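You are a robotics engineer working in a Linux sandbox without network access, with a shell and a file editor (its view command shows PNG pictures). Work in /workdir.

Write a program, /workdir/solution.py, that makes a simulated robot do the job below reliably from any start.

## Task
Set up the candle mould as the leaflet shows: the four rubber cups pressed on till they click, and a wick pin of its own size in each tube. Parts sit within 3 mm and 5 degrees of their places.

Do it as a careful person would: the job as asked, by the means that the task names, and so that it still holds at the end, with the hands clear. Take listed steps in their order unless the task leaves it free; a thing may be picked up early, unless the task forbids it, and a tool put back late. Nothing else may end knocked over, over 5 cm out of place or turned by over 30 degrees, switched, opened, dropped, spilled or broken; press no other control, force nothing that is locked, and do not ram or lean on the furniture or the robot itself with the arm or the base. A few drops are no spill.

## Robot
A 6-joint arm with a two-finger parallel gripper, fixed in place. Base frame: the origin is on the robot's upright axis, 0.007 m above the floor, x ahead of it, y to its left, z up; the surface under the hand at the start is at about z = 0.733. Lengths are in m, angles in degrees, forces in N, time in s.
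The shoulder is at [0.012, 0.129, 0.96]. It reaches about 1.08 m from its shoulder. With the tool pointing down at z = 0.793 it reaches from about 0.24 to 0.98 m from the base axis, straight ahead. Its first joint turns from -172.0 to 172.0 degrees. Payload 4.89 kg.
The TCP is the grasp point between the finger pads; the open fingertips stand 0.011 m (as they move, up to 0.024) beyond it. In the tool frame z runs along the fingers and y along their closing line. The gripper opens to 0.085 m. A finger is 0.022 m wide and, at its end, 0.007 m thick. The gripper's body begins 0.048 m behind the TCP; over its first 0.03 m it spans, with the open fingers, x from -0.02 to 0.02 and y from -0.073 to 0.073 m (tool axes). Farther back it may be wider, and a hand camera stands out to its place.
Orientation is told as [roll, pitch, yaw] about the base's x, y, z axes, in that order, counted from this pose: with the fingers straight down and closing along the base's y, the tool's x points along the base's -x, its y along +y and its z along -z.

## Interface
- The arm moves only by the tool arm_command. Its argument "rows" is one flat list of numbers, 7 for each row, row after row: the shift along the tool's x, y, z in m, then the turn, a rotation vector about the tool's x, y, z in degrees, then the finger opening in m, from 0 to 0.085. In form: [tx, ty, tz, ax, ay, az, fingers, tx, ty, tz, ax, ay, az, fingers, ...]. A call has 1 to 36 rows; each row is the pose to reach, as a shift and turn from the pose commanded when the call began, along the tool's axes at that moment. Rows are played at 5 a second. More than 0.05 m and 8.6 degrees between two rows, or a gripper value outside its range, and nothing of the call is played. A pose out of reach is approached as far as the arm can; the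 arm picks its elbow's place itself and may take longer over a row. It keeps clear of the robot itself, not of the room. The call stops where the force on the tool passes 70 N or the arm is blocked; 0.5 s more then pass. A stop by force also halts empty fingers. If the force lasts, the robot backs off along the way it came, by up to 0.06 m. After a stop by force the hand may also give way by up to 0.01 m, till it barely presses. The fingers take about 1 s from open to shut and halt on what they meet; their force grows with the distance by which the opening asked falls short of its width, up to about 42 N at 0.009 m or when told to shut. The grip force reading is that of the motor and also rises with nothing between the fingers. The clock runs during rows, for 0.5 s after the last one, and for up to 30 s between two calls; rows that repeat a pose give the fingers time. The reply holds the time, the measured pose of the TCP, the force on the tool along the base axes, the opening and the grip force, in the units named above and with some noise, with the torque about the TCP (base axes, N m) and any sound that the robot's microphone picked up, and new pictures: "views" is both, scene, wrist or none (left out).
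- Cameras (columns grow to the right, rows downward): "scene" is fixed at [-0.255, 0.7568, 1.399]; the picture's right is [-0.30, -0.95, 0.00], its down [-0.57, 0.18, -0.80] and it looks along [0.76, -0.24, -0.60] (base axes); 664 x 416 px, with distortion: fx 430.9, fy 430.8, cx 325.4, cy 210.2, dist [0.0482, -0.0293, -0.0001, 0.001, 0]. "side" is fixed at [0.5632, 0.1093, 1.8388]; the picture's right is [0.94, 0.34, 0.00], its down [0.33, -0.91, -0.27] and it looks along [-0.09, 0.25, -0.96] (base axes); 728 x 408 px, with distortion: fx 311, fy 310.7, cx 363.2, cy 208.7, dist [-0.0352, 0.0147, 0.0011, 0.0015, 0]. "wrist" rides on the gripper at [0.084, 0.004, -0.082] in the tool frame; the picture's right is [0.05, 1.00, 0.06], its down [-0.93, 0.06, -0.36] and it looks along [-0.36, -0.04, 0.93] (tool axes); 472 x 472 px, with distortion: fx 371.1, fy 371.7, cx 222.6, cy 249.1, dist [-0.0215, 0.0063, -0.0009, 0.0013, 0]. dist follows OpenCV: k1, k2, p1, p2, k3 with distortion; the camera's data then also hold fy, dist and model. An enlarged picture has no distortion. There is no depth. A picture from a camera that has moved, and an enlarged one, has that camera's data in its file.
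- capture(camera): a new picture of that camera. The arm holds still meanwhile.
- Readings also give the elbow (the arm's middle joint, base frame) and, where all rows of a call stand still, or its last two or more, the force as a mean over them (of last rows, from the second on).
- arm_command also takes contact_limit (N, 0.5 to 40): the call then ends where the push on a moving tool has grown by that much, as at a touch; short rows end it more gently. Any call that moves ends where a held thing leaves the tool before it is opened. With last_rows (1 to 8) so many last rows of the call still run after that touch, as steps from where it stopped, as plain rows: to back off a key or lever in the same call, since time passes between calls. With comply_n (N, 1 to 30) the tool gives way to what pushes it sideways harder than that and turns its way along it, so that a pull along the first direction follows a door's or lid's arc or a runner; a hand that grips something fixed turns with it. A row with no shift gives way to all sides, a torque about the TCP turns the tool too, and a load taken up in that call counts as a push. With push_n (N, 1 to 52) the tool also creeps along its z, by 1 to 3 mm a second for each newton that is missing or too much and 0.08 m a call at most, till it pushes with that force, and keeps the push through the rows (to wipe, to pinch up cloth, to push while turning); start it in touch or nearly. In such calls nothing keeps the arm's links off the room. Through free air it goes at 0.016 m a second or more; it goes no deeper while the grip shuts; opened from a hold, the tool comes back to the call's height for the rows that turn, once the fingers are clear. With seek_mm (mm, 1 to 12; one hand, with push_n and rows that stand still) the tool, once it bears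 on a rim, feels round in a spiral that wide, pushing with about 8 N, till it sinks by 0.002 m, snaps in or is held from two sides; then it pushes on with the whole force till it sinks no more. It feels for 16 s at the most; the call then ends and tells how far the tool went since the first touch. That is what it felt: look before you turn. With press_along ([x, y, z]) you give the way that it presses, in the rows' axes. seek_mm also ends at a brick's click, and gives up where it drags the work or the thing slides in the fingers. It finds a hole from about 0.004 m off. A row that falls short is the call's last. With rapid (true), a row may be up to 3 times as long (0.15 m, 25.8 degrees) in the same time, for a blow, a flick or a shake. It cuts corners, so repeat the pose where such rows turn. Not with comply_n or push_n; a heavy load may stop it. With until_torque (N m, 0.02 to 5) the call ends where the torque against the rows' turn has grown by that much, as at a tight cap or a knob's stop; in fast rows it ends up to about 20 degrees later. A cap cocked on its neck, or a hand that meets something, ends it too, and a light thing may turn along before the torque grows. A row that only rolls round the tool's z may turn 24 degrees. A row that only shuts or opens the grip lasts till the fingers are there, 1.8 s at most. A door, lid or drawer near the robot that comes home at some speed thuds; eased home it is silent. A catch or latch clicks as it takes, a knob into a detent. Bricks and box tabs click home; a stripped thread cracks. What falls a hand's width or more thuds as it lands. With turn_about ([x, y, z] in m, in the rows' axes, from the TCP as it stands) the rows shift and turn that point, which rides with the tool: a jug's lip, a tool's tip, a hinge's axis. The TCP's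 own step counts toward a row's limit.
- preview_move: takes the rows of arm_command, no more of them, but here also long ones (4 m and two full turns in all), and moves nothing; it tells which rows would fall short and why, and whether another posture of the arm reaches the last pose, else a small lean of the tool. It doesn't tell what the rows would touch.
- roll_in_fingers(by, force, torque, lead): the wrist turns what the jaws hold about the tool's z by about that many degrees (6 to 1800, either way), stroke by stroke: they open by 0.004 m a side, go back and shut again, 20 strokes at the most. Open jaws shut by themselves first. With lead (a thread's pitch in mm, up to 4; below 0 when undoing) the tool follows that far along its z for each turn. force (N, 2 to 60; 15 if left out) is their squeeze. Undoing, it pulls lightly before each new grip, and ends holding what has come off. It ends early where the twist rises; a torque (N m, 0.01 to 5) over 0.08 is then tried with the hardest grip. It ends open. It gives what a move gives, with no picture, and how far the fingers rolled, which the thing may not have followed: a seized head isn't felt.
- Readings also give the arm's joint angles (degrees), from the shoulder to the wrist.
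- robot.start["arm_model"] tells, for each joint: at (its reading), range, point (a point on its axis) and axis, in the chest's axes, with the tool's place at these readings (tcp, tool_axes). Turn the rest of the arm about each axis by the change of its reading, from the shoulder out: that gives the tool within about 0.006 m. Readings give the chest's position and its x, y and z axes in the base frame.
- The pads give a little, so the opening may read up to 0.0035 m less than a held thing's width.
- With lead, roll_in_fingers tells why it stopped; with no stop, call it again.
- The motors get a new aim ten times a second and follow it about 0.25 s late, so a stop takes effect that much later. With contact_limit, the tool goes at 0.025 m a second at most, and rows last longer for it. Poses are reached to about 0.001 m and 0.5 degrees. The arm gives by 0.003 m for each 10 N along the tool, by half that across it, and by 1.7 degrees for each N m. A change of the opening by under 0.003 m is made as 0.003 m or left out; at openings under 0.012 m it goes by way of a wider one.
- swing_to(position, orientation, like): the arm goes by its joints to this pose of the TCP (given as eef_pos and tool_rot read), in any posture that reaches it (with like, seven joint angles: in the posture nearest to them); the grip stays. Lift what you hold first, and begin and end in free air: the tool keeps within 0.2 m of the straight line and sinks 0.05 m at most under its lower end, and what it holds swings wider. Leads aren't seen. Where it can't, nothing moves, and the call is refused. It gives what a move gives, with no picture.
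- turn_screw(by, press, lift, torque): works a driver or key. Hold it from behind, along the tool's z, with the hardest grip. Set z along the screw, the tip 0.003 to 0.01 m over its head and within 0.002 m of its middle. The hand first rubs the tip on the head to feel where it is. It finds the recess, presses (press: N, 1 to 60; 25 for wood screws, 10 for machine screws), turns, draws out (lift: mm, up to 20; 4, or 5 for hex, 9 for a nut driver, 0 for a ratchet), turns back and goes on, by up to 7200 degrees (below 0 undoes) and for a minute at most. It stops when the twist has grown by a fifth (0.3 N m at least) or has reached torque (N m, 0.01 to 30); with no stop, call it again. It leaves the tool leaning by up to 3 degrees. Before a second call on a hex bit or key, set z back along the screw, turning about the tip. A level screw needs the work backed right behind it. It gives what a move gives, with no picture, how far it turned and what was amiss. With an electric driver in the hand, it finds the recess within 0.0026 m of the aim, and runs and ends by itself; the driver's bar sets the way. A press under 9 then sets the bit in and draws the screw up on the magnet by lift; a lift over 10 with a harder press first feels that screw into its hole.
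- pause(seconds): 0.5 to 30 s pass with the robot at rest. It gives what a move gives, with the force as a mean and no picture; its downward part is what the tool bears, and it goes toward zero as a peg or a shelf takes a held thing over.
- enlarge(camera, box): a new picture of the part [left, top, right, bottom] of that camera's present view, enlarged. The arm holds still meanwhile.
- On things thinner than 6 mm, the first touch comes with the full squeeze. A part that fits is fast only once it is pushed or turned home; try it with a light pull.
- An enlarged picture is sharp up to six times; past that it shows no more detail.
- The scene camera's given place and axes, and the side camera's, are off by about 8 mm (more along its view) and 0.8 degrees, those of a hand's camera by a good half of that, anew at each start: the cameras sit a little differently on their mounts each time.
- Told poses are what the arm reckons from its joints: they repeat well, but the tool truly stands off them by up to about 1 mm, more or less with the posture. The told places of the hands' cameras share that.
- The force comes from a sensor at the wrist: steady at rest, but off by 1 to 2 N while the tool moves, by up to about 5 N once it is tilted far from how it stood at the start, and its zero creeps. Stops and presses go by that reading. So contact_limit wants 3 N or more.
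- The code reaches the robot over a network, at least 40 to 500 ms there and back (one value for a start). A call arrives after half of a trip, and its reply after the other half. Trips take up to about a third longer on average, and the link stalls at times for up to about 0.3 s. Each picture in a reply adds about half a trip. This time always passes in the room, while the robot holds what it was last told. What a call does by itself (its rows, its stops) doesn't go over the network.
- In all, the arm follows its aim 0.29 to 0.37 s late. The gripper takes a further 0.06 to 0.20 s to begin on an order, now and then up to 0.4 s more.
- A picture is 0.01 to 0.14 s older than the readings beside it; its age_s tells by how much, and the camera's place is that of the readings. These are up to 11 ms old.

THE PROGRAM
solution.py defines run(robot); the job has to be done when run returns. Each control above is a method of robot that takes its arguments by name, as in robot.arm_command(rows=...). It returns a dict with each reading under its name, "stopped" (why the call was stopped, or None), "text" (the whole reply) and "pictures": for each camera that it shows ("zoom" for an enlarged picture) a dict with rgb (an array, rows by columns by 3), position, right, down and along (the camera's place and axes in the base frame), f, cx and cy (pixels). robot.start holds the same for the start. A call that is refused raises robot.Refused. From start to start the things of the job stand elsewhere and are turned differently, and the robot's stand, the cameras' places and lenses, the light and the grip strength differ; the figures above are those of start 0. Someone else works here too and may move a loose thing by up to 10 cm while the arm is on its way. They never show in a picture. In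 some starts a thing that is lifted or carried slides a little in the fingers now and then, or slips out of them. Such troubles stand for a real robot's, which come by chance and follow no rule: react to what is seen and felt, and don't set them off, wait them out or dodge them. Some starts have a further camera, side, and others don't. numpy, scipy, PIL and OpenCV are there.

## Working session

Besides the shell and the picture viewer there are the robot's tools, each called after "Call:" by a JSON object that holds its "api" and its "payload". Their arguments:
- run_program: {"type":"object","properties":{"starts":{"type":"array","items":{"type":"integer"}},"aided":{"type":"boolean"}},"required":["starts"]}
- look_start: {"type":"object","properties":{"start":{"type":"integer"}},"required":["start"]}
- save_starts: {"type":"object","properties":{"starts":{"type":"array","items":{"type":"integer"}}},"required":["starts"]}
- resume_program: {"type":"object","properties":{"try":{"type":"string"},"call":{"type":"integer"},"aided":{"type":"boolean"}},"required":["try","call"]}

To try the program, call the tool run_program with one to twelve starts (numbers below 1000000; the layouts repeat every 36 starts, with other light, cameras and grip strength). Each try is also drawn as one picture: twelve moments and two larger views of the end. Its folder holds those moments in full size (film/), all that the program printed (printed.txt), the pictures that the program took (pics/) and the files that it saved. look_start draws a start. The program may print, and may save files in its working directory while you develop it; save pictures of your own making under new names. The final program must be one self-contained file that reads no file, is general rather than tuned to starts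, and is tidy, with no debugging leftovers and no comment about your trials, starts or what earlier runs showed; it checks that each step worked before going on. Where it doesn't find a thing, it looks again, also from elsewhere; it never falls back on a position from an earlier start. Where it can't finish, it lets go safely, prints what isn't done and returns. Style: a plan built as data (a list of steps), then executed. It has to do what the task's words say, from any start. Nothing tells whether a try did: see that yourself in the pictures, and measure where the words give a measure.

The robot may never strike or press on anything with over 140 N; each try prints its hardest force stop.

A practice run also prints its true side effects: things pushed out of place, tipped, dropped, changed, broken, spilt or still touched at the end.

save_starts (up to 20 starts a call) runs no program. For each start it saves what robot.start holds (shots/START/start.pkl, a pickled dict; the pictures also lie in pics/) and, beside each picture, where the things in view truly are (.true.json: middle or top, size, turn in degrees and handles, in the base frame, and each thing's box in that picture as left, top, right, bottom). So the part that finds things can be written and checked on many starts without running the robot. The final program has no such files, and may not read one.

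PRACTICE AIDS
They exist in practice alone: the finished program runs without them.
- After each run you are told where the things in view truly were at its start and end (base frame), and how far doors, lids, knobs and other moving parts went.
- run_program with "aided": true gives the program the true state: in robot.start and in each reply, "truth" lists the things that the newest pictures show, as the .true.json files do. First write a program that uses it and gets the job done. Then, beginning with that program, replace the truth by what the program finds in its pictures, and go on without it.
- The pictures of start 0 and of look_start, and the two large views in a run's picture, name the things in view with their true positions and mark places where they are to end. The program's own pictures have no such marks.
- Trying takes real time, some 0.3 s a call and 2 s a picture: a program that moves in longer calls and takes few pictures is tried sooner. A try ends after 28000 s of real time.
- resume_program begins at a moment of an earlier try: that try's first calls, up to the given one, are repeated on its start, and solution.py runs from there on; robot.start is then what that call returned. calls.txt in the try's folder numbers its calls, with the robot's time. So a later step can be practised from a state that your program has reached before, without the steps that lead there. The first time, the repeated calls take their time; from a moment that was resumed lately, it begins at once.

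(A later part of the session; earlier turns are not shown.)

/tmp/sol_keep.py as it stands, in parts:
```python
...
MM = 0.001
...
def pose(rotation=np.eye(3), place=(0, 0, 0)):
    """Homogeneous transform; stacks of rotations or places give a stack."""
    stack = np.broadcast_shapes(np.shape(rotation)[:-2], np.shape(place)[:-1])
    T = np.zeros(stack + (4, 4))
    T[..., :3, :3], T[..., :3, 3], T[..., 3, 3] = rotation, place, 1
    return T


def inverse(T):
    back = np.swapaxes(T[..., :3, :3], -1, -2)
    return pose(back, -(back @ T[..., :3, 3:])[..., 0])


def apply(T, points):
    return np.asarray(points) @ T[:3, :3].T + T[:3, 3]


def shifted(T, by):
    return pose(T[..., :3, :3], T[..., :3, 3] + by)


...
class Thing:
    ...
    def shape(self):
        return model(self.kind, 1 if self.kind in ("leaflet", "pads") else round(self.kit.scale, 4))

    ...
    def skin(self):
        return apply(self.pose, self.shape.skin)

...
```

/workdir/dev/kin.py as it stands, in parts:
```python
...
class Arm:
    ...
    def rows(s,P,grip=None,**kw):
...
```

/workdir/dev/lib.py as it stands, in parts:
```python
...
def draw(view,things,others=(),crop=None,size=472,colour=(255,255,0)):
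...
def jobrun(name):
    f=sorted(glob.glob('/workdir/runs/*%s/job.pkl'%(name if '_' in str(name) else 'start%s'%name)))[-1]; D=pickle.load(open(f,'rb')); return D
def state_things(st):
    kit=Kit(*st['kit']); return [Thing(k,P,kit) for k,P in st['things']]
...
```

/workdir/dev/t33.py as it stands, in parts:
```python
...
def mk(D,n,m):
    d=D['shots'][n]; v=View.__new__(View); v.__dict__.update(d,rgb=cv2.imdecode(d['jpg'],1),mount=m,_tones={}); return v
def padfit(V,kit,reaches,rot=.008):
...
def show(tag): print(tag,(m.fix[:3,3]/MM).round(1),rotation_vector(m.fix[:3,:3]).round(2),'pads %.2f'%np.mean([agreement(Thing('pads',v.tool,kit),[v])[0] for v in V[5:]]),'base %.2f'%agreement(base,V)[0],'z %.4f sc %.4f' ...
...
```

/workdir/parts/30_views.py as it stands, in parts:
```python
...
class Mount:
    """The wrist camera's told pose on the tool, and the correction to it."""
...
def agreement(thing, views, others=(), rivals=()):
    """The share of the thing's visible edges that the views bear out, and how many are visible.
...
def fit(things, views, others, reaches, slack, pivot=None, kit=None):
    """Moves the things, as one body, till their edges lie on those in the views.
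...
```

```bash
cd /workdir && cat dev/t31.py dev/t32.py dev/t33.py dev/lib.py dev/debug.py dev/dg.sh; grep -n "def gauge_base" -A45 parts/35_search.py; ls runs | tail -50; du -sh runs; df -h . | tail -1
```

```text
exec(open('dev/lib.py').read())
import re
def mk(D,n,m):
    d=D['shots'][n]; v=View.__new__(View); v.__dict__.update(d,rgb=cv2.imdecode(d['jpg'],1),mount=m,_tones={}); return v
TR={'032_start95':.764,'032_start96':.764,'032_start97':.760,'032_start98':.760,'033_start99':.753,'033_start100':.763,'033_start101':.761,'033_start130':.750,'036_start108':.748,'036_start109':.754,'036_start110':.758,'036_start111':.752}
if __name__=='__main__':
  for name in [f.split('/')[1] for f in sorted(glob.glob('runs/0[23]*/job.pkl'))]:
    if name[:3] in('026','029','034','035') or name<'023': continue
    D=jobrun(name); st=[s for t,s in D['states'] if s][0]; T=state_things(st); m=Mount(st['told'],st['fix']); V=[mk(D,n,m) for n in range(7,10)]
    L=open('runs/%s/out.txt'%name).read(); sh=re.findall(r'inspect cup.*\n.*lower short (\S+)',L)
    print(name,(m.fix[:3,3]/MM).round(1),rotation_vector(m.fix[:3,:3]).round(2),'pads %.2f'%agreement(Thing('pads',V[0].tool,T[0].kit),V[:1])[0],'open %.1f'%(V[0].opening/MM),'dz %.1f'%((T[0].middle[2]-TR.get(name,np.nan))/MM),'short',*sh)
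exec(open('dev/lib.py').read())
def mk(D,n,m):
    d=D['shots'][n]; v=View.__new__(View); v.__dict__.update(d,rgb=cv2.imdecode(d['jpg'],1),mount=m,_tones={}); return v
rows=[]
for name in ('036_start108','033_start130','036_start111'):
    D=jobrun(name); st=[s for t,s in D['states'] if s][0]; T=state_things(st); m=Mount(st['told'],st['fix']); V=[mk(D,n,m) for n in range(10)]
    print(name,(st['told'][:3,3]/MM).round(1),D['start']['pictures']['wrist']['f'],V[0].f,V[0].rgb.shape)
    row=[]
    for v in (V[7],V[3]):
        v.rgb=(255*(v.rgb/255)**.6).astype(np.uint8)
        p=Thing('pads',v.tool,T[0].kit)
        for side in (-1,1):
            class C: skin=apply(v.tool,p.shape.skin[p.shape.skin[:,1]*side>0])
            row.append(draw(v,[p],crop=C,size=400))
    rows.append(np.hstack(row))
cv2.imwrite('v/x.png',np.vstack(rows))
exec(open('dev/lib.py').read())
def mk(D,n,m):
    d=D['shots'][n]; v=View.__new__(View); v.__dict__.update(d,rgb=cv2.imdecode(d['jpg'],1),mount=m,_tones={}); return v
def padfit(V,kit,reaches,rot=.008):
    m=V[0].mount; spread=np.r_[4*MM,4*MM,8*MM,[rot]*3]; total=np.zeros(6)
    for reach in np.multiply(reaches,MM):
        M=[EdgeMatch(v,Thing('pads',v.tool,kit),(),reach) for v in V]
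        for tol in reach*np.array([.9,.7,.5,.4]):
            A,b=np.eye(6),-total/spread
            for mm in M:
                rows,w,miss=mm.equations(tol); rows=rows[:,:6]*spread; A+=rows.T*w@rows; b+=rows.T*w@miss
            c=np.linalg.solve(A,b)*spread; total+=c; m.fix=m.fix@pose(Rotation.from_rotvec(c[3:]).as_matrix(),c[:3])
def show(tag): print(tag,(m.fix[:3,3]/MM).round(1),rotation_vector(m.fix[:3,:3]).round(2),'pads %.2f'%np.mean([agreement(Thing('pads',v.tool,kit),[v])[0] for v in V[5:]]),'base %.2f'%agreement(base,V)[0],'z %.4f sc %.4f'%(base.middle[2],kit.scale))
for name in sys.argv[1:]:
    D=jobrun(name); st=[s for t,s in D['states'] if s][0]; T=state_things(st); m=Mount(st['told'],st['fix']); V=[mk(D,n,m) for n in range(10)]; base=T[0]; kit=base.kit
    show(name)
    padfit(V,kit,(4,3,2,1.5,1),1e-6); show('  pads shift')
    padfit(V,kit,(3,2,1.5,1)); show('  pads 6dof ')
    m.fix=st['fix']; padfit(V,kit,(4,3,2,1.5,1),1e-6)
    for pe in (.35,1):
        POSTURE_ERROR=pe*MM
        fit([base],V,(),(4,3,2,1.5,1),(5,5,5,.01,.01,3),kit=kit); show('  joint %.2f'%pe)
    POSTURE_ERROR=.35*MM
import os
os.environ['OPENBLAS_NUM_THREADS']='1'
import pickle,sys,json,time,glob
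sys.path.insert(0,'/workdir/dev')
from sheet import sheet
for _f in sorted(glob.glob('/workdir/parts/*.py')): exec(compile(open(_f).read(),_f,'exec'))
cv2.setNumThreads(1)
np.set_printoptions(suppress=True,linewidth=170,legacy='1.25')
def toolpose(r): return pose(Rotation.from_euler('xyz',r['tool_rot'],degrees=True).as_matrix()@np.diag([-1.,1,-1]),r['eef_pos'])
def load(path):
    D=pickle.load(open(path,'rb')); st=D['start']; w=st['pictures']['wrist']
    m=Mount(inverse(toolpose(st))@camera_pose(w),pose())
    if 'views' in D:
        V=[]
        for n,d in D['views']:
            v=View.__new__(View); v.__dict__.update(d,mount=m,_tones={}); V.append((n,v))
        return st,m,V
    V=[];L=D['log'];i=0
    while i<len(L):
        n=4 if L[i][0] in('survey','cal','tray','rack') else 2 if L[i][0]=='fing' else 1
        V.append((L[i][0],View([l[1] for l in L[i:i+n]],m,L[i][3]['grip_width']))); i+=n
    return st,m,V
def draw(view,things,others=(),crop=None,size=472,colour=(255,255,0)):
    im=view.rgb[:,:,::-1].copy(); lo=np.zeros(2); k=size/max(im.shape[:2])
    if crop is not None:
        uv=view.project(crop.skin)[0]; c=(uv.min(0)+uv.max(0))/2; h=(uv.max(0)-uv.min(0)).max()*0.7; lo=c-h; k=size/(2*h)
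    im=cv2.warpAffine(im,np.column_stack([np.eye(2)*k,-lo*k]),(size,size),flags=cv2.INTER_CUBIC)
    for t in things:
        e=t.shape.outline(apply(inverse(t.pose),view.camera[:3,3])); P=apply(t.pose,e[:,:3])
        if t.kind!='pads': P=P[view.shows(P,[o for o in others if o is not t])]
        for u in (view.project(P)[0]-lo)*k: cv2.circle(im,tuple(int(round(x*16)) for x in u),8,colour,-1,cv2.LINE_AA,4)
    return im
NAMES={'candle mould base':'base','oak upright':'upright','holed rail':'rail','slim pewter tube':'slim tube','stout pewter tube':'stout tube','slim wick pin':'slim pin','stout wick pin':'stout pin','rubber cup':'cup'}
SURVEYS=sorted(glob.glob('/workdir/runs/00[46]_*/log.pkl')+glob.glob('/workdir/runs/01[345]_*/log.pkl'))
def scene(s):
    f=[f for f in SURVEYS if f.split('/')[3].split('start')[1]==str(s)][-1]; st,m,V=load(f)
    m.fix,sc,lv,grey,T=pickle.load(open(f.replace('log.pkl','things.pkl'),'rb')); kit=Kit(sc,lv,grey)
    return st,V,[Thing(k,P,kit) for k,P in T]
def jobrun(name):
    f=sorted(glob.glob('/workdir/runs/*%s/job.pkl'%(name if '_' in str(name) else 'start%s'%name)))[-1]; D=pickle.load(open(f,'rb')); return D
def state_things(st):
    kit=Kit(*st['kit']); return [Thing(k,P,kit) for k,P in st['things']]
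def shot(D,n,after=True):
    d=D['shots'][n]; st=(D['shots'][n+1]['state'] if after and n+1<len(D['shots']) else d['state']) or D['states'][-1][1]
    v=View.__new__(View); v.__dict__.update(d,rgb=cv2.imdecode(d['jpg'],1),mount=Mount(st['told'],st['fix']),_tones={}); T=state_things(st)
    s0=d['state']
    if s0 and s0['held'] is not None: T[s0['held']].pose=v.tool@(st if st['held']==s0['held'] else s0)['in_hand']
    elif st['held'] is not None and s0: T[st['held']].pose=s0['things'][st['held']][1]
    return v,T
def fakejob(D,st):
    class R: start=D['start']; Refused=KeyError
    job=Job(R); b=job.bench; job.arm.mount.fix=st['fix']; b.kit=Kit(*st['kit']); b.things=[Thing(k,P,b.kit) for k,P in st['things']]
    b.mould=[b.things[i] for i in st['mould']]; b.missing=b.new(*st['missing']); b.tabletop=st['tabletop']; job.fitted={Seat(*s):b.things[i] for s,i in st['fitted'].items()}
    return job
def mv(m): return '%.1f/h%d/%.0f>%.0f/o%.0f/to%.0f'%(m.cost,HOLDS[m.thing.kind].index(m.hold),angle_between((m.thing.pose@m.grip)[:3,2],-Z),angle_between((m.goal@m.grip)[:3,2],-Z),(m.opening-m.width)/MM,angle_between(m.goal[:3,2],Z)) if m.thing else 'NONE'


# ---- dev logging
import sys,pickle,time,os,traceback
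_LOG=open('out.txt','w',buffering=1); _S={}; _VIEWS=[]
np.set_printoptions(suppress=True,linewidth=200,legacy='1.25')
def say(*a): print('%4.0f'%_S['job'].arm.reading['time_s'] if 'job' in _S else '',*a,file=_LOG)
def _r(v,k=1000,n=1): return '['+' '.join('%g'%(x+0) for x in (np.asarray(v)*k).round(n))+']'
def _d(A,B,c,R=np.eye(3)): return '%s%s'%(_r((apply(B,c)-apply(A,c))@R),_r(rotation_vector(B[:3,:3]@A[:3,:3].T)@R,1))
def _t(t): return '%s%s/%.0f'%(t.kind,_r(t.middle,1,3),angle_between(t.axis,Z))
def wrap(cls,name):
    def deco(f):
        old=getattr(cls,name) if cls else globals()[name]
        def new(*a,**k): return f(old,*a,**k)
        setattr(cls,name,new) if cls else globals().__setitem__(name,new)
    return deco
def _state():
    j=_S['job']; b=j.bench
    if not b.kit: return None
    ix=lambda t:b.things.index(t) if t in b.things else None
    return dict(fix=j.arm.mount.fix,told=j.arm.mount.told,kit=(b.kit.scale,b.kit.level,b.kit.grey),things=[(t.kind,t.pose.copy()) for t in b.things],mould=[ix(t) for t in b.mould],missing=[t.kind for t in b.missing],held=ix(b.held),in_hand=b.in_hand,
      fitted={tuple(s):ix(t) for s,t in j.fitted.items()},tabletop=b.tabletop,calls=_S['calls'],asked=j.arm.asked)
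@wrap(Job,'__init__')
def _(old,self,robot): old(self,robot); _S['job']=self
@wrap(Arm,'_view')
def _(old,self,boxes):
    v=old(self,boxes); v.n=len(_VIEWS)
    _VIEWS.append(dict(jpg=cv2.imencode('.jpg',v.rgb,[1,95,cv2.IMWRITE_JPEG_SAMPLING_FACTOR,cv2.IMWRITE_JPEG_SAMPLING_FACTOR_444])[1],f=v.f,centre=v.centre,told=v.told,opening=v.opening,n=v.n,state=_state(),truth=_S.get('truth'),by=[f.name for f in traceback.extract_stack() if f.name not in('new','_')][-3:-1])); return v
@wrap(None,'borne_out')
def _(old,thing,views,others):
    r=old(thing,views,others); s,n=agreement(thing,views,others); _S.setdefault('bo',[]).append('v%s:%.2f/%.0f%s'%(views[-1].n,s,n,'' if r else '!')); return r
@wrap(None,'in_doubt')
def _(old,thing,views,others):
    r=old(thing,views,others)
    _S.setdefault('bo',[]).append('v%d:%.2f/%.0f'%(views[-1].n,*agreement(thing,views,others)))
    if r: say('  DOUBT',_t(thing),'v%d:%.2f/%.0f'%(views[-1].n,*agreement(thing,views,others)))
    return r
@wrap(None,'belied')
def _(old,thing,views,others):
    r=old(thing,views,others)
    if r: say('  GONE',_t(thing),'%.2f/%.0f'%agreement(thing,views,others))
    return r
def _bo(): return ' '.join(_S.pop('bo',[]))
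_N={'oak upright':'upright','holed rail':'rail','slim pewter tube':'slim tube','stout pewter tube':'stout tube','slim wick pin':'slim pin','stout wick pin':'stout pin','rubber cup':'cup','candle mould base':'base'}
def _tr(t):
    c=[o for o in _S.get('truth') or () if _N[o['name']]==t.kind]
    if not c: return ''
    o=min(c,key=lambda o:np.linalg.norm(t.middle-o['centre'])); return 'true%s/%.0f'%(_r(o['centre']-t.middle,n=0),o['tilt']-angle_between(t.axis,Z))
@wrap(None,'search')
def _(old,wanted,*a,**k):
    t0=time.process_time(); n=len(wanted); r=old(wanted,*a,**k); say('search %d/%d %.0fs v%d-%d'%(len(r),n,time.process_time()-t0,a[0][0].n,a[0][-1].n),*['%s:%.2f'%(_t(t),m) for t,m in r.items() if m<SURE or n<4]); return r
@wrap(Bench,'inspect')
def _(old,self,t):
    P=t.pose.copy(); r=old(self,t); say('inspect',_t(t),_r(t.middle-apply(P,t.shape.middle)),' '.join(_bo().split()[-2:]),_tr(t)); return r
@wrap(Bench,'follow_mould')
def _(old,self,views,reach,about):
    b=self.mould[0]; P=b.pose.copy(); r=old(self,views,reach,about); sh,w=np.transpose([agreement(t,views,self.things) for t in self.mould])
    say('  mould',_d(P,b.pose,apply(inverse(P),about),P[:3,:3]).split('][')[0]+']','v%d:%.2f/%.0f'%(views[-1].n,np.average(sh,weights=w),w.sum()),'' if r else '!'); return r
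@wrap(Job,'take')
def _(old,self,m,views):
    t=m.thing; say('take cost %.1f hold %d tilt %.0f>%.0f open +%.0f'%(m.cost,HOLDS[t.kind].index(m.hold),angle_between((t.pose@m.grip)[:3,2],-Z),angle_between((m.goal@m.grip)[:3,2],-Z),(m.opening-m.width)/MM),'call',_S['calls']); return old(self,m,views)
@wrap(Job,'nudge')
def _(old,self,t): say('NUDGE',_t(t),'call',_S['calls']); return old(self,t)
@wrap(Job,'see_held')
def _(old,self,view):
    b=self.bench; P=b.in_hand.copy(); r=old(self,view); say('  held',_r((apply(b.in_hand@inverse(P),Z*.016)-Z*.016)[::2]),'%.1f'%rotation_vector(b.in_hand[:3,:3]@P[:3,:3].T)[1],'w%.1f/%.0fN'%((self.arm.opening-self.move.width)/MM,self.arm.reading['gripper_force']),_bo(),_tr(b.held)); return r
@wrap(Job,'in_place')
def _(old,self,part,seat):
    r=old(self,part,seat)
    if self.off_seat(part,seat)>.03: return r
    say('  in_place' if r else '  NOT in place',*seat,_d(nearest_spin(part,self.seat_pose(seat)),part.pose,part.shape.middle,self.bench.mould[0].pose[:3,:3]),_bo(),_tr(part)); return r
@wrap(Arm,'lower')
def _(old,self,goal,*a,**k):
    r=old(self,goal,*a,**k); say('  lower short %.1f'%((self.tool[2,3]-goal[2,3])/MM),'' if r else 'touch'); return r
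@wrap(Arm,'press')
def _(old,self,*a,**k):
    p=self.tool[:3,3]; old(self,*a,**k); say('  press',a,_r(self.tool[:3,3]-p),self.reading['force'],str(self.reading['stopped']).split(': ')[-1].split(';')[0][:70])
@wrap(Bench,'travel')
def _(old,self,goal):
    r=old(self,goal)
    if not r and not self.arm.reading['stopped']: say('  STOP short',_d(goal,self.arm.tool,0*Z),self.arm.reading['joint angles'],self.arm.reading['text'][:200].split('time_s')[0])
    return r
@wrap(Setback,'__init__')
def _(old,self,*a): old(self,*a); say('SETBACK',*a,_bo(),'call',_S['calls'])
class _Robot:
    def __init__(self,robot): self._r=robot; self.start=robot.start; self.Refused=robot.Refused; _S['calls']=0
    def __getattr__(self,name):
        def call(**k):
            _S['calls']+=1; r=getattr(self._r,name)(**k)
            if r.get('pictures'): _S['truth']=r.get('truth')
            if name=='arm_command' and 'push_n' not in k and 'contact_limit' not in k and any(k['rows'][-7:-1]):
                _S['fmax']=max(_S.get('fmax',0),np.linalg.norm(r['force']))
                if np.linalg.norm(r['force'])>7: say('  FORCE',r['force'],r['tool_rot'],'call',_S['calls'])
            if r.get('heard'): say('  heard',r['heard'])
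            if r.get('stopped') and 'push_n' not in k and not('contact_limit' in k and 'left' not in r['stopped']): say('  STOP',r['stopped'].split(';')[0][11:90])
            return r
        return call
_run=run; _STATES=[]
def _step(step):
    def action(job,*a):
        say('==',step.title,'call',_S['calls']); _STATES.append((step.title,_state())); step.action(job,*a)
    return step._replace(action=action)
def restore(job,st):
    b=job.bench; job.arm.mount.fix=st['fix']; job.arm.mount.told=st['told']; job.arm.asked=st['asked']; b.kit=Kit(*st['kit']); b.things=[Thing(k,P,b.kit) for k,P in st['things']]
    b.mould=[b.things[i] for i in st['mould']]; b.missing=b.new(*st['missing']); b.tabletop=st['tabletop']; job.fitted={Seat(*s):b.things[i] for s,i in st['fitted'].items()}
def run(robot):
    global PLAN
    R=_Robot(robot)
    if 'RESUME' in globals():
        start,st=RESUME; now=robot.start; R.start=start
        def again(job): job.arm.reading=now if 'eef_pos' in now else R.pause(seconds=.5); restore(job,st)
        PLAN=[Step('restore',again)]+PLAN
    PLAN=[_step(s) for s in PLAN]
    try: _run(R)
    except BaseException: say(traceback.format_exc()); raise
    finally:
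        import resource; say('END fmax %.1f cpu %.0f mem %.0f'%(_S.get('fmax',0),time.process_time(),resource.getrusage(0).ru_maxrss/1e3)); _STATES.append(('end',_state()))
        pickle.dump(dict(shots=_VIEWS,states=_STATES,start=R.start),open('job.pkl','wb'))
# digest of a run
for d in /workdir/runs/$1*; do echo "## $(basename $d) $(tail -1 $d/printed.txt | cut -c1-150) takes $(grep -c ' take ' $d/out.txt) snaps $(grep -c 'heard snap' $d/out.txt) seeks $(grep -c 'press (8' $d/out.txt) $(tail -1 $d/out.txt)"
awk '/==/{s=$0; sub(/.*== /,"",s); sub(/fit the /,"",s); sub(/ mm call.*/,"",s)} /TESTDROP|FORCE|SETBACK|STOP|GONE|NUDGE|DOUBT|NOT in|thud|Error|^ *[0-9]+ search.*(cup|pin|tube|upright)|search 0|inspect.*!|mould.*!/{ if(s!=p) print "  -- " s; p=s; print substr($0,1,130)}' $d/out.txt | head -${2:-25}; done
59:def gauge_base(views, level):
60-    """Finds the base by its studs, and with it the kit's scale, the table and the camera's mount."""
61-    rows = [(view, row) for view in views if (row := stud_row(view, level)) is not None]
62-    if not rows:
63-        return None
64-    spots = [view.on_level(row, level + 16 * MM) for view, row in rows]
65-    centres = np.mean(spots, axis=1)
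66-    usual = np.linalg.norm(centres[:, None] - centres, axis=-1).sum(1).argmin()
67-    along = spots[usual][-1] - spots[usual][0]
68-    rows = [(view, row[np.argsort(seen @ along)]) for (view, row), seen in zip(rows, spots)
69-            if np.linalg.norm(seen.mean(0) - centres[usual]) < 0.05]
70-    mount = views[0].mount
71-    base = Thing("base", pose(), Kit(1, level))
72-    guess = np.r_[np.zeros(6), centres[usual][:2], level, bearing(along), 0.96]
73-    spread = np.r_[4 * MM, 4 * MM, 8 * MM, [0.008] * 3, 0.05, 0.05, 0.015, 10, 0.05]
74-
75-    def misses(changes):
76-        values = guess + changes * spread
77-        mount.fix = pose(Rotation.from_rotvec(values[3:6]).as_matrix(), values[:3])
78-        base.pose, base.kit.scale = pose(turn(Z, values[9]), values[6:9]), values[10]
79-        studs = apply(base.pose, np.array([(x, 0, 16.5) for x in STUDS]) * MM * base.kit.scale)
80-        return np.r_[np.ravel([view.project(studs)[0] - row for view, row in rows]), changes]
81-
82-    misses(least_squares(misses, np.zeros(len(guess)), loss="soft_l1").x)
83-    fit([base], [view for view, _ in rows], (), (5, 3, 2, 1.5, 1), (5, 5, 5, 0.01, 0.01, 3), kit=base.kit)
84-    base.kit.level = base.pose[2, 3]
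85-    base.kit.grey = np.median(np.log(colours_on(base, [view for view, _ in rows]) + 10), axis=0)
86-    return base
87-
88-
89-def colours_on(thing, views, others=()):
90-    skin = thing.skin[::len(thing.skin) // 300 + 1]
91-    colours = [sample(view.rgb, view.project(skin[view.shows(skin, others)])[0]) for view in views]
92-    return np.vstack(colours + [np.zeros((1, 3))]).astype(np.float32)
93-
94-
95-def table_outline(views, known):
96-    """The outline of what the views show of the table's top, which has one tint."""
97-    span = np.arange(-1.4, 1.4, 0.01)
98-    ground = np.stack([*np.meshgrid(span, span), np.full((len(span),) * 2, known[0].kit.level)], axis=-1)
99-    tints = np.full((len(views), *ground.shape[:2], 2), np.nan, np.float32)
100-    for view, tint in zip(views, tints):
101-        pixels = view.project(ground)[0]
102-        seen = view.frames(pixels)
103-        seen[seen] = view.shows(ground[seen], known)
104-        tint[seen] = np.diff(np.log(view.tones(3, pixels[seen])), axis=-1)
020_start61
021_start62
021_start63
021_start64
021_start65
022_start54
023_start66
023_start67
023_start68
023_start69
024_start70
024_start71
024_start72
024_start73
025_start75
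025_start76
025_start77
025_start78
026_start76
027_start79
027_start80
027_start81
027_start82
028_start83
028_start84
028_start85
028_start86
029_start85
030_start87
030_start88
030_start89
030_start90
031_start91
031_start92
031_start93
031_start94
032_start95
032_start96
032_start97
032_start98
033_start100
033_start101
033_start130
033_start99
034_start130
035_start130
036_start108
036_start109
036_start110
036_start111
2.4G	runs
/dev/vda        252G  4.2G   77G   6% /
```

```bash
cd /workdir && python dev/t31.py 2>&1 | tail -45; python dev/t32.py
```

```text
023_start66 [-3.2  1.8  1.2] [-0.19  0.27 -0.36] pads 0.88 open 85.1 dz nan short 2.9 3.0 2.9 3.1
023_start67 [-0.7  1.1  3.7] [-0.21  0.32 -0.38] pads 0.78 open 85.1 dz nan short 4.2 3.8 3.2 3.4
023_start68 [2.6 5.1 0.1] [ 0.26  0.21 -0.16] pads 0.90 open 85.1 dz nan short 2.0 2.3 2.2 2.3
023_start69 [ 1.5  4.  -6.1] [-0.04  0.27 -0.17] pads 0.87 open 85.3 dz nan short 3.1 2.7 2.5 3.3
024_start70 [ 3.3 -0.4  3.8] [0.48 0.27 0.2 ] pads 0.86 open 85.3 dz nan short 2.7 2.8 2.2 2.7
024_start71 [ 6.2  0.8 -6.4] [ 0.39  0.22 -0.27] pads 0.88 open 85.1 dz nan short 3.2 3.4 3.3 3.3
024_start72 [-1.3  4.9 -7.6] [0.05 0.21 0.17] pads 0.85 open 85.1 dz nan short 2.6 2.7 2.4 2.7
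024_start73 [1.3 4.3 9.3] [ 0.04 -0.16 -0.21] pads 0.89 open 85.1 dz nan short 2.8 2.4 2.2 2.7
025_start75 [ 1.3  2.1 -5.1] [-0.25  0.17  0.08] pads 0.74 open 85.2 dz nan short 2.7 3.1 2.3 2.5
025_start76 [ 5.  -3.  -8.8] [-0.66  0.07 -0.14] pads 0.88 open 85.1 dz nan short 3.2 3.1 3.1 3.1
025_start77 [-2.7 -2.9 -1.2] [0.04 0.04 0.46] pads 0.89 open 85.0 dz nan short 3.2 3.2 2.4 2.9
025_start78 [ 0.8  4.2 -0.5] [-0.28 -0.18  0.33] pads 0.89 open 85.2 dz nan short 2.8 2.7 2.9 2.6
027_start79 [ 3.8  1.3 -3.1] [-0.64  0.12  0.29] pads 0.86 open 85.3 dz nan short 3.4 3.6 3.6 3.6
027_start80 [ 2.7 -1.5 -9.8] [ 0.02 -0.09  0.  ] pads 0.86 open 85.3 dz nan short 3.6 3.2 3.5 2.9
027_start81 [-0.9 -0.6 -5.5] [-0.12  0.32  0.09] pads 0.90 open 85.3 dz nan short 3.3 3.7 3.7 3.0
027_start82 [-1.5 -2.6  3.9] [-0.14 -0.07  0.34] pads 0.84 open 85.2 dz nan short 2.6 2.6 2.3 2.3
028_start83 [ 4.5  0.8 -5.3] [-0.17 -0.03  0.52] pads 0.84 open 85.0 dz nan short 1.8 2.7 1.3 1.9
028_start84 [-0.2  0.3 -9. ] [-0.31 -0.49  0.35] pads 0.85 open 85.2 dz nan short 2.7 2.3 2.8 2.6
028_start85 [ 1.1 -2.1 -6.7] [0.12 0.09 0.13] pads 0.86 open 85.2 dz nan short 2.3 2.4 2.2 2.4
028_start86 [ 1.8  3.3 -2.1] [-0.2   0.43  0.83] pads 0.90 open 85.1 dz nan short 2.6 2.6 2.5 2.5
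030_start87 [-1.1  4.7  1.7] [ 0.65  0.13 -0.46] pads 0.86 open 85.3 dz nan short 3.1 3.1 3.4 2.7
030_start88 [-0.4  0.1 14.7] [ 0.2   0.09 -0.16] pads 0.91 open 85.1 dz nan short 2.7 3.1 2.2 3.5
030_start89 [0.2 0.4 5.9] [ 0.44  0.25 -0.13] pads 0.89 open 85.1 dz nan short 1.8 2.4 2.0 2.2
030_start90 [-0.5 -2.9 -2. ] [ 0.3  -0.31 -0.16] pads 0.92 open 85.1 dz nan short 2.6 3.0 2.3 1.9
031_start91 [ 2.7 -0.1 -4.5] [ 0.29  0.12 -0.65] pads 0.85 open 85.1 dz nan short 2.7 3.0 2.8 3.1
031_start92 [ 2.1 -0.  -4.2] [-0.39  0.25 -0.33] pads 0.88 open 85.1 dz nan short 1.5 2.2 2.5 1.9
031_start93 [  2.4   2.4 -12.5] [-0.13  0.11 -0.1 ] pads 0.82 open 85.2 dz nan short 2.3 2.5 2.5 2.8
031_start94 [-2.8  4.7 -4.3] [ 0.05 -0.4   0.08] pads 0.88 open 85.1 dz nan short 3.0 2.6 3.6 2.8
032_start95 [-0.8 -0.1 -9.9] [ 0.09 -0.29 -0.15] pads 0.83 open 85.3 dz -0.9 short 2.7 2.5 2.6 2.9
032_start96 [ 2.   4.  -3.1] [-0.03  0.42 -0.08] pads 0.88 open 85.1 dz 1.4 short 2.5 2.7 2.5 2.2
032_start97 [ 3.5  3.  -6.1] [-0.23 -0.2   0.19] pads 0.75 open 85.1 dz -2.2 short 3.9 3.9 4.0 3.9
032_start98 [-0.4  2.8  0.1] [ 0.09 -0.06 -0.21] pads 0.88 open 85.3 dz -0.3 short 2.6 3.2 2.6 2.3
033_start100 [-0.6  3.9  1.4] [-0.58 -0.38  0.29] pads 0.90 open 85.1 dz -0.9 short 3.0 2.9 3.2 3.0
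033_start101 [-0.7 -0.2 -2. ] [-0.2   0.18  0.6 ] pads 0.81 open 85.1 dz -1.2 short 2.6 2.7 2.4 2.8
033_start130 [ 2.7  1.1 -3.1] [-0.16  0.19 -0.46] pads 0.75 open 85.3 dz -1.8 short 4.5 4.6 4.2 3.7
033_start99 [2.3 1.1 4.4] [-0.13  0.24 -0.07] pads 0.90 open 85.1 dz -0.9 short 2.1 2.2 2.3 2.8
036_start108 [ 2.4  0.5 -8.6] [ 0.57 -0.46  0.49] pads 0.62 open 85.1 dz 1.0 short 0.1 0.3 0.8 0.0 0.2
036_start109 [-2.9  4.7 -2.5] [-0.24 -0.11  0.45] pads 0.85 open 85.1 dz -0.9 short 2.9 3.0 2.6 2.8
036_start110 [-3.2  1.4  6.5] [-0.32  0.19 -0.23] pads 0.89 open 85.1 dz -1.0 short 2.4 2.1 1.8 2.0
036_start111 [2.1 1.6 2.9] [-0.76 -0.78 -0.43] pads 0.91 open 85.3 dz -0.2 short 2.4 2.7 2.6 3.0
036_start108 [ 82.5  -3.8 -78.9] 396.8 759.625 (907, 907, 3)
033_start130 [ 84.1   3.6 -80.3] 355.7 654.3 (909, 907, 3)
036_start111 [ 76.5  -3.3 -79.6] 325.7 603.5250000000001 (912, 906, 3)
```

View /workdir/v/x.png

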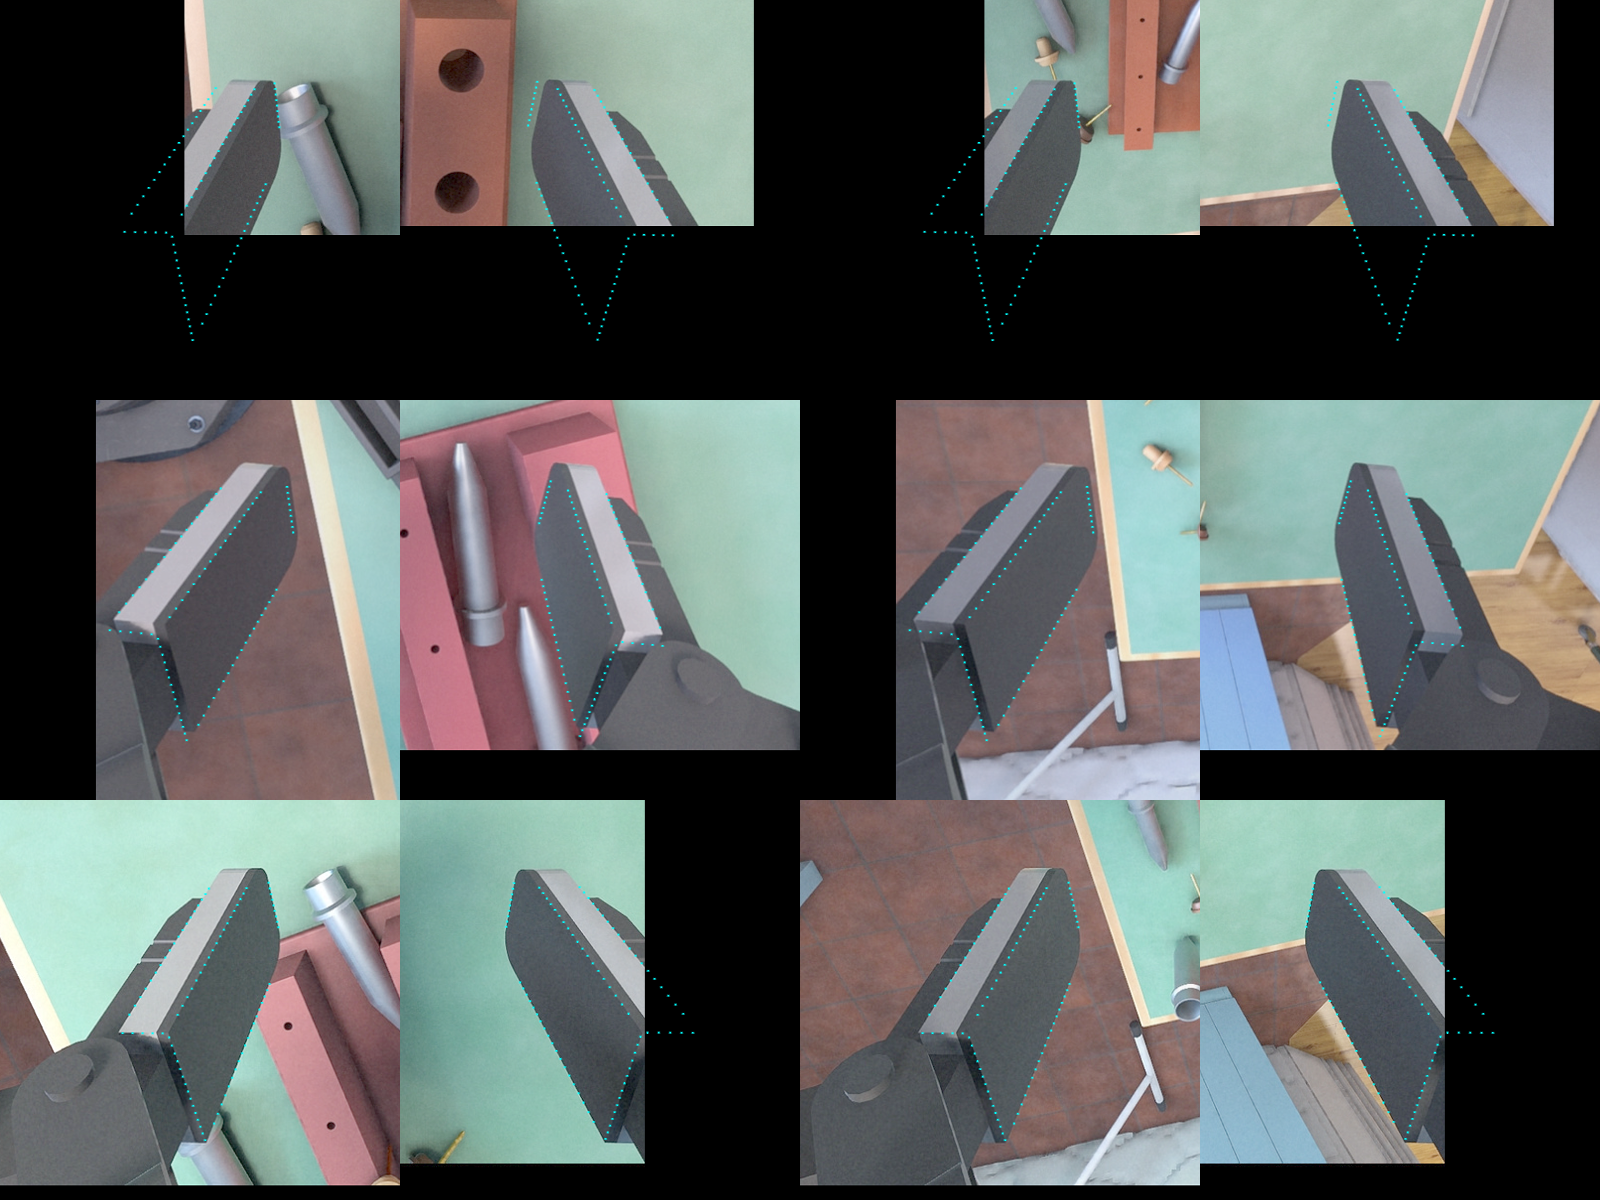

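```bash
cd /workdir && cat > dev/t34.py <<'E'
exec(open('dev/t33.py').read().split('for name in')[0])
for name in sys.argv[1:]:
    D=jobrun(name); st=[s for t,s in D['states'] if s][0]; T=state_things(st); m=Mount(st['told'],st['fix']); V=[mk(D,n,m) for n in range(10)]; base=T[0]; kit=base.kit
    show(name); P=base.pose.copy(); sc=kit.scale
    for dz in (-6,-4.5,-3,-1.5,1.5,3,4.5,6):
        m.fix=inverse(m.told)@pose(place=Z*dz*MM)@m.told@st['fix']; base.pose=shifted(P,-Z*dz*MM); kit.scale=sc
        a=np.mean([agreement(Thing('pads',v.tool,kit),[v])[0] for v in V[5:]])
        fit([base],V,(),(1.5,1,1),(5,5,5,.01,.01,3),kit=kit); show('  dz %4.1f (%.2f)'%(dz,a))
E
python dev/t34.py 036_start108 033_start130 032_start97 023_start67 025_start75 036_start111
```

```text
036_start108 [ 2.4  0.5 -8.6] [ 0.57 -0.46  0.49] pads 0.69 base 0.72 z 0.7490 sc 0.9583
  dz -6.0 (0.50) [  2.8   2.  -12.5] [ 0.46 -0.48  0.56] pads 0.55 base 0.55 z 0.7548 sc 0.9563
  dz -4.5 (0.54) [  2.6   1.5 -11.3] [ 0.51 -0.42  0.59] pads 0.58 base 0.68 z 0.7511 sc 0.9597
  dz -3.0 (0.58) [ 2.6  0.5 -8.7] [ 0.55 -0.47  0.54] pads 0.69 base 0.72 z 0.7492 sc 0.9581
  dz -1.5 (0.64) [ 2.5  0.5 -8.7] [ 0.55 -0.47  0.54] pads 0.69 base 0.72 z 0.7492 sc 0.9580
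  dz  1.5 (0.64) [ 2.5  0.5 -8.7] [ 0.56 -0.47  0.54] pads 0.69 base 0.72 z 0.7491 sc 0.9581
  dz  3.0 (0.69) [ 2.4 -0.5 -6.1] [ 0.64 -0.52  0.48] pads 0.69 base 0.72 z 0.7471 sc 0.9564
  dz  4.5 (0.64) [ 2.7 -0.8 -5.5] [ 0.5  -0.54  0.61] pads 0.69 base 0.61 z 0.7461 sc 0.9579
  dz  6.0 (0.60) [ 2.6 -0.8 -5.2] [ 0.47 -0.48  0.64] pads 0.70 base 0.61 z 0.7450 sc 0.9599
033_start130 [ 2.7  1.1 -3.1] [-0.16  0.19 -0.46] pads 0.73 base 0.73 z 0.7482 sc 0.9653
  dz -6.0 (0.63) [ 2.3  3.4 -7.9] [-0.23  0.24 -0.48] pads 0.63 base 0.65 z 0.7536 sc 0.9649
  dz -4.5 (0.64) [ 2.6  2.  -5. ] [-0.2   0.2  -0.47] pads 0.86 base 0.73 z 0.7500 sc 0.9661
  dz -3.0 (0.82) [ 2.6  1.8 -4.6] [-0.21  0.2  -0.46] pads 0.86 base 0.73 z 0.7497 sc 0.9658
  dz -1.5 (0.86) [ 2.6  1.8 -4.6] [-0.21  0.2  -0.46] pads 0.86 base 0.73 z 0.7497 sc 0.9659
  dz  1.5 (0.69) [ 2.6  1.  -3. ] [-0.16  0.2  -0.51] pads 0.74 base 0.73 z 0.7481 sc 0.9651
  dz  3.0 (0.64) [ 2.7 -0.1 -0.7] [-0.12  0.19 -0.54] pads 0.65 base 0.72 z 0.7461 sc 0.9639
  dz  4.5 (0.63) [ 2.9 -1.3  1.6] [-0.11  0.17 -0.53] pads 0.64 base 0.64 z 0.7433 sc 0.9647
  dz  6.0 (0.63) [ 2.9 -1.3  1.7] [-0.14  0.19 -0.5 ] pads 0.64 base 0.59 z 0.7424 sc 0.9663
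032_start97 [ 3.5  3.  -6.1] [-0.23 -0.2   0.19] pads 0.75 base 0.71 z 0.7578 sc 0.9617
  dz -6.0 (0.62) [  3.5   5.3 -10.2] [-0.19 -0.09  0.11] pads 0.63 base 0.72 z 0.7609 sc 0.9651
  dz -4.5 (0.63) [ 3.4  4.2 -8. ] [-0.17 -0.13  0.08] pads 0.88 base 0.72 z 0.7590 sc 0.9638
  dz -3.0 (0.86) [ 3.4  4.2 -8. ] [-0.17 -0.13  0.08] pads 0.88 base 0.72 z 0.7590 sc 0.9638
  dz -1.5 (0.86) [ 3.4  4.2 -8. ] [-0.18 -0.13  0.08] pads 0.88 base 0.72 z 0.7590 sc 0.9638
  dz  1.5 (0.66) [ 3.3  3.2 -6.1] [-0.18 -0.16  0.05] pads 0.74 base 0.71 z 0.7576 sc 0.9621
  dz  3.0 (0.61) [ 3.1  1.9 -3.7] [-0.15 -0.21 -0.01] pads 0.61 base 0.70 z 0.7555 sc 0.9605
  dz  4.5 (0.63) [ 3.   1.  -2.1] [-0.13 -0.23 -0.03] pads 0.64 base 0.65 z 0.7535 sc 0.9609
  dz  6.0 (0.58) [ 3.  1. -2.] [-0.15 -0.23 -0.01] pads 0.64 base 0.63 z 0.7534 sc 0.9612
023_start67 [-0.7  1.1  3.7] [-0.21  0.32 -0.38] pads 0.78 base 0.75 z 0.7601 sc 0.9586
  dz -6.0 (0.67) [-1.   3.2 -1.4] [-0.31  0.41 -0.27] pads 0.68 base 0.70 z 0.7655 sc 0.9601
  dz -4.5 (0.68) [-0.8  2.   1.6] [-0.24  0.36 -0.32] pads 0.90 base 0.74 z 0.7621 sc 0.9597
  dz -3.0 (0.75) [-0.8  1.7  2.3] [-0.23  0.34 -0.34] pads 0.90 base 0.75 z 0.7615 sc 0.9592
  dz -1.5 (0.90) [-0.8  1.7  2.3] [-0.23  0.34 -0.34] pads 0.90 base 0.75 z 0.7615 sc 0.9592
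  dz  1.5 (0.74) [-0.7  1.1  3.8] [-0.21  0.32 -0.37] pads 0.78 base 0.75 z 0.7602 sc 0.9582
  dz  3.0 (0.70) [-0.6  0.4  5.4] [-0.18  0.29 -0.42] pads 0.71 base 0.74 z 0.7587 sc 0.9573
  dz  4.5 (0.71) [-0.4 -0.3  7. ] [-0.16  0.24 -0.42] pads 0.70 base 0.70 z 0.7570 sc 0.9576
  dz  6.0 (0.72) [-0.3 -1.2  9.1] [-0.21  0.26 -0.36] pads 0.73 base 0.60 z 0.7545 sc 0.9588
025_start75 [ 1.3  2.1 -5.1] [-0.25  0.17  0.08] pads 0.85 base 0.73 z 0.7512 sc 0.9313
  dz -6.0 (0.65) [  1.2   4.2 -10.4] [-0.19  0.22  0.01] pads 0.66 base 0.59 z 0.7565 sc 0.9312
  dz -4.5 (0.66) [ 1.4  3.3 -8. ] [-0.24  0.16  0.11] pads 0.67 base 0.67 z 0.7537 sc 0.9319
  dz -3.0 (0.67) [ 1.3  2.1 -5.1] [-0.24  0.17  0.08] pads 0.85 base 0.73 z 0.7512 sc 0.9312
  dz -1.5 (0.73) [ 1.3  2.1 -5.1] [-0.24  0.17  0.08] pads 0.85 base 0.73 z 0.7512 sc 0.9312
  dz  1.5 (0.78) [ 1.3  2.1 -5.1] [-0.24  0.17  0.08] pads 0.85 base 0.73 z 0.7512 sc 0.9312
  dz  3.0 (0.68) [ 1.1  2.1 -4.9] [-0.14  0.22  0.04] pads 0.85 base 0.68 z 0.7500 sc 0.9330
  dz  4.5 (0.67) [ 1.2  2.1 -4.9] [-0.14  0.21  0.06] pads 0.84 base 0.68 z 0.7496 sc 0.9336
  dz  6.0 (0.66) [ 1.1  0.5 -0.8] [-0.15  0.19  0.04] pads 0.66 base 0.61 z 0.7456 sc 0.9323
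036_start111 [2.1 1.6 2.9] [-0.76 -0.78 -0.43] pads 0.89 base 0.76 z 0.7518 sc 0.9288
  dz -6.0 (0.65) [ 1.9  3.8 -2.5] [-0.81 -0.77 -0.36] pads 0.66 base 0.60 z 0.7583 sc 0.9282
  dz -4.5 (0.67) [ 2.1  3.  -0.4] [-0.79 -0.78 -0.32] pads 0.67 base 0.70 z 0.7549 sc 0.9299
  dz -3.0 (0.68) [2.1 2.3 1.1] [-0.8  -0.8  -0.35] pads 0.69 base 0.72 z 0.7537 sc 0.9286
  dz -1.5 (0.72) [2.1 1.6 2.9] [-0.77 -0.77 -0.4 ] pads 0.89 base 0.76 z 0.7520 sc 0.9286
  dz  1.5 (0.79) [2.2 0.8 4.5] [-0.82 -0.81 -0.41] pads 0.79 base 0.76 z 0.7511 sc 0.9269
  dz  3.0 (0.73) [2.2 0.9 4.6] [-0.76 -0.74 -0.39] pads 0.79 base 0.68 z 0.7495 sc 0.9307
  dz  4.5 (0.71) [ 2.3 -0.1  6.8] [-0.75 -0.81 -0.44] pads 0.70 base 0.65 z 0.7472 sc 0.9286
  dz  6.0 (0.70) [ 2.5 -1.2  9.2] [-0.77 -0.82 -0.46] pads 0.72 base 0.63 z 0.7451 sc 0.9281
```

```bash
cd /workdir && cat > dev/t35.py <<'E'
exec(open('dev/t33.py').read().split('for name in')[0])
for name in sys.argv[1:]:
    D=jobrun(name); st=[s for t,s in D['states'] if s][0]; T=state_things(st); m=Mount(st['told'],st['fix']); V=[mk(D,n,m) for n in range(10)]; base=T[0]; kit=base.kit
    show(name); P=base.pose.copy(); sc=kit.scale
    R=[]
    for d in product(np.arange(-3,3.1,1.5),np.arange(-3,3.1,1),np.arange(-6,6.1,1.5)):
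        m.fix=inverse(m.told)@pose(place=np.array(d)*MM)@m.told@st['fix']
        R.append((np.mean([agreement(Thing('pads',v.tool,kit),[v])[0] for v in V[7:]]),d))
    R.sort(reverse=True); rows=[]
    for a,d in R[:5]:
        m.fix=inverse(m.told)@pose(place=np.array(d)*MM)@m.told@st['fix']; base.pose=shifted(P,-Z*d[2]*MM); kit.scale=sc
        padfit(V,kit,(1.5,1,1)); show('  pads %s (%.2f)'%(d,a))
        if len(rows)<1:
          v=mk(D,7,m); v.rgb=(255*(v.rgb/255)**.6).astype(np.uint8); p=Thing('pads',v.tool,kit)
          for side in (-1,1):
            class C: skin=apply(v.tool,p.shape.skin[(p.shape.skin[:,1]*side>0)&(p.shape.skin[:,2]>-.005)])
            rows.append(draw(v,[p],crop=C,size=600))
        fit([base],V,(),(1.5,1,1),(5,5,5,.01,.01,3),kit=kit); show('  joint')
    cv2.imwrite('v/x.png',np.hstack(rows))
    print([round(agreement(Thing('pads',v.tool,kit),[v])[0],2) for v in V],[v.opening for v in V])
E
python dev/t35.py 036_start108
```

```text
036_start108 [ 2.4  0.5 -8.6] [ 0.57 -0.46  0.49] pads 0.69 base 0.72 z 0.7490 sc 0.9583
  pads (1.5, -1.0, 1.5) (0.87) [ 1.3 -1.4 -7.7] [ 0.51 -0.28  0.44] pads 0.86 base 0.66 z 0.7475 sc 0.9583
  joint [ 1.6 -1.4 -7.6] [ 0.51 -0.4   0.53] pads 0.86 base 0.72 z 0.7477 sc 0.9581
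  pads (1.5, 0.0, 1.5) (0.86) [ 1.3 -1.4 -7.7] [ 0.51 -0.28  0.44] pads 0.86 base 0.67 z 0.7475 sc 0.9583
  joint [ 1.6 -1.4 -7.6] [ 0.51 -0.39  0.53] pads 0.86 base 0.72 z 0.7477 sc 0.9582
  pads (3.0, -1.0, 1.5) (0.80) [ 1.3 -1.4 -7.7] [ 0.5  -0.28  0.44] pads 0.86 base 0.67 z 0.7475 sc 0.9583
  joint [ 1.6 -1.4 -7.6] [ 0.51 -0.39  0.53] pads 0.86 base 0.72 z 0.7477 sc 0.9582
  pads (1.5, -1.0, 3.0) (0.79) [ 1.3 -1.4 -7.7] [ 0.51 -0.28  0.44] pads 0.86 base 0.56 z 0.7460 sc 0.9583
  joint [ 1.6 -1.4 -7.6] [ 0.51 -0.39  0.53] pads 0.86 base 0.72 z 0.7476 sc 0.9582
  pads (1.5, -1.0, 0.0) (0.79) [ 1.3 -1.4 -7.7] [ 0.52 -0.28  0.44] pads 0.86 base 0.65 z 0.7490 sc 0.9583
  joint [ 1.6 -1.4 -7.6] [ 0.51 -0.39  0.53] pads 0.86 base 0.72 z 0.7477 sc 0.9582
[0.83, 0.86, 0.87, 0.72, 0.88, 0.84, 0.85, 0.8, 0.9, 0.91] [0.0851, 0.0851, 0.0851, 0.0851, 0.0851, 0.0851, 0.0851, 0.0851, 0.0851, 0.0851]
```

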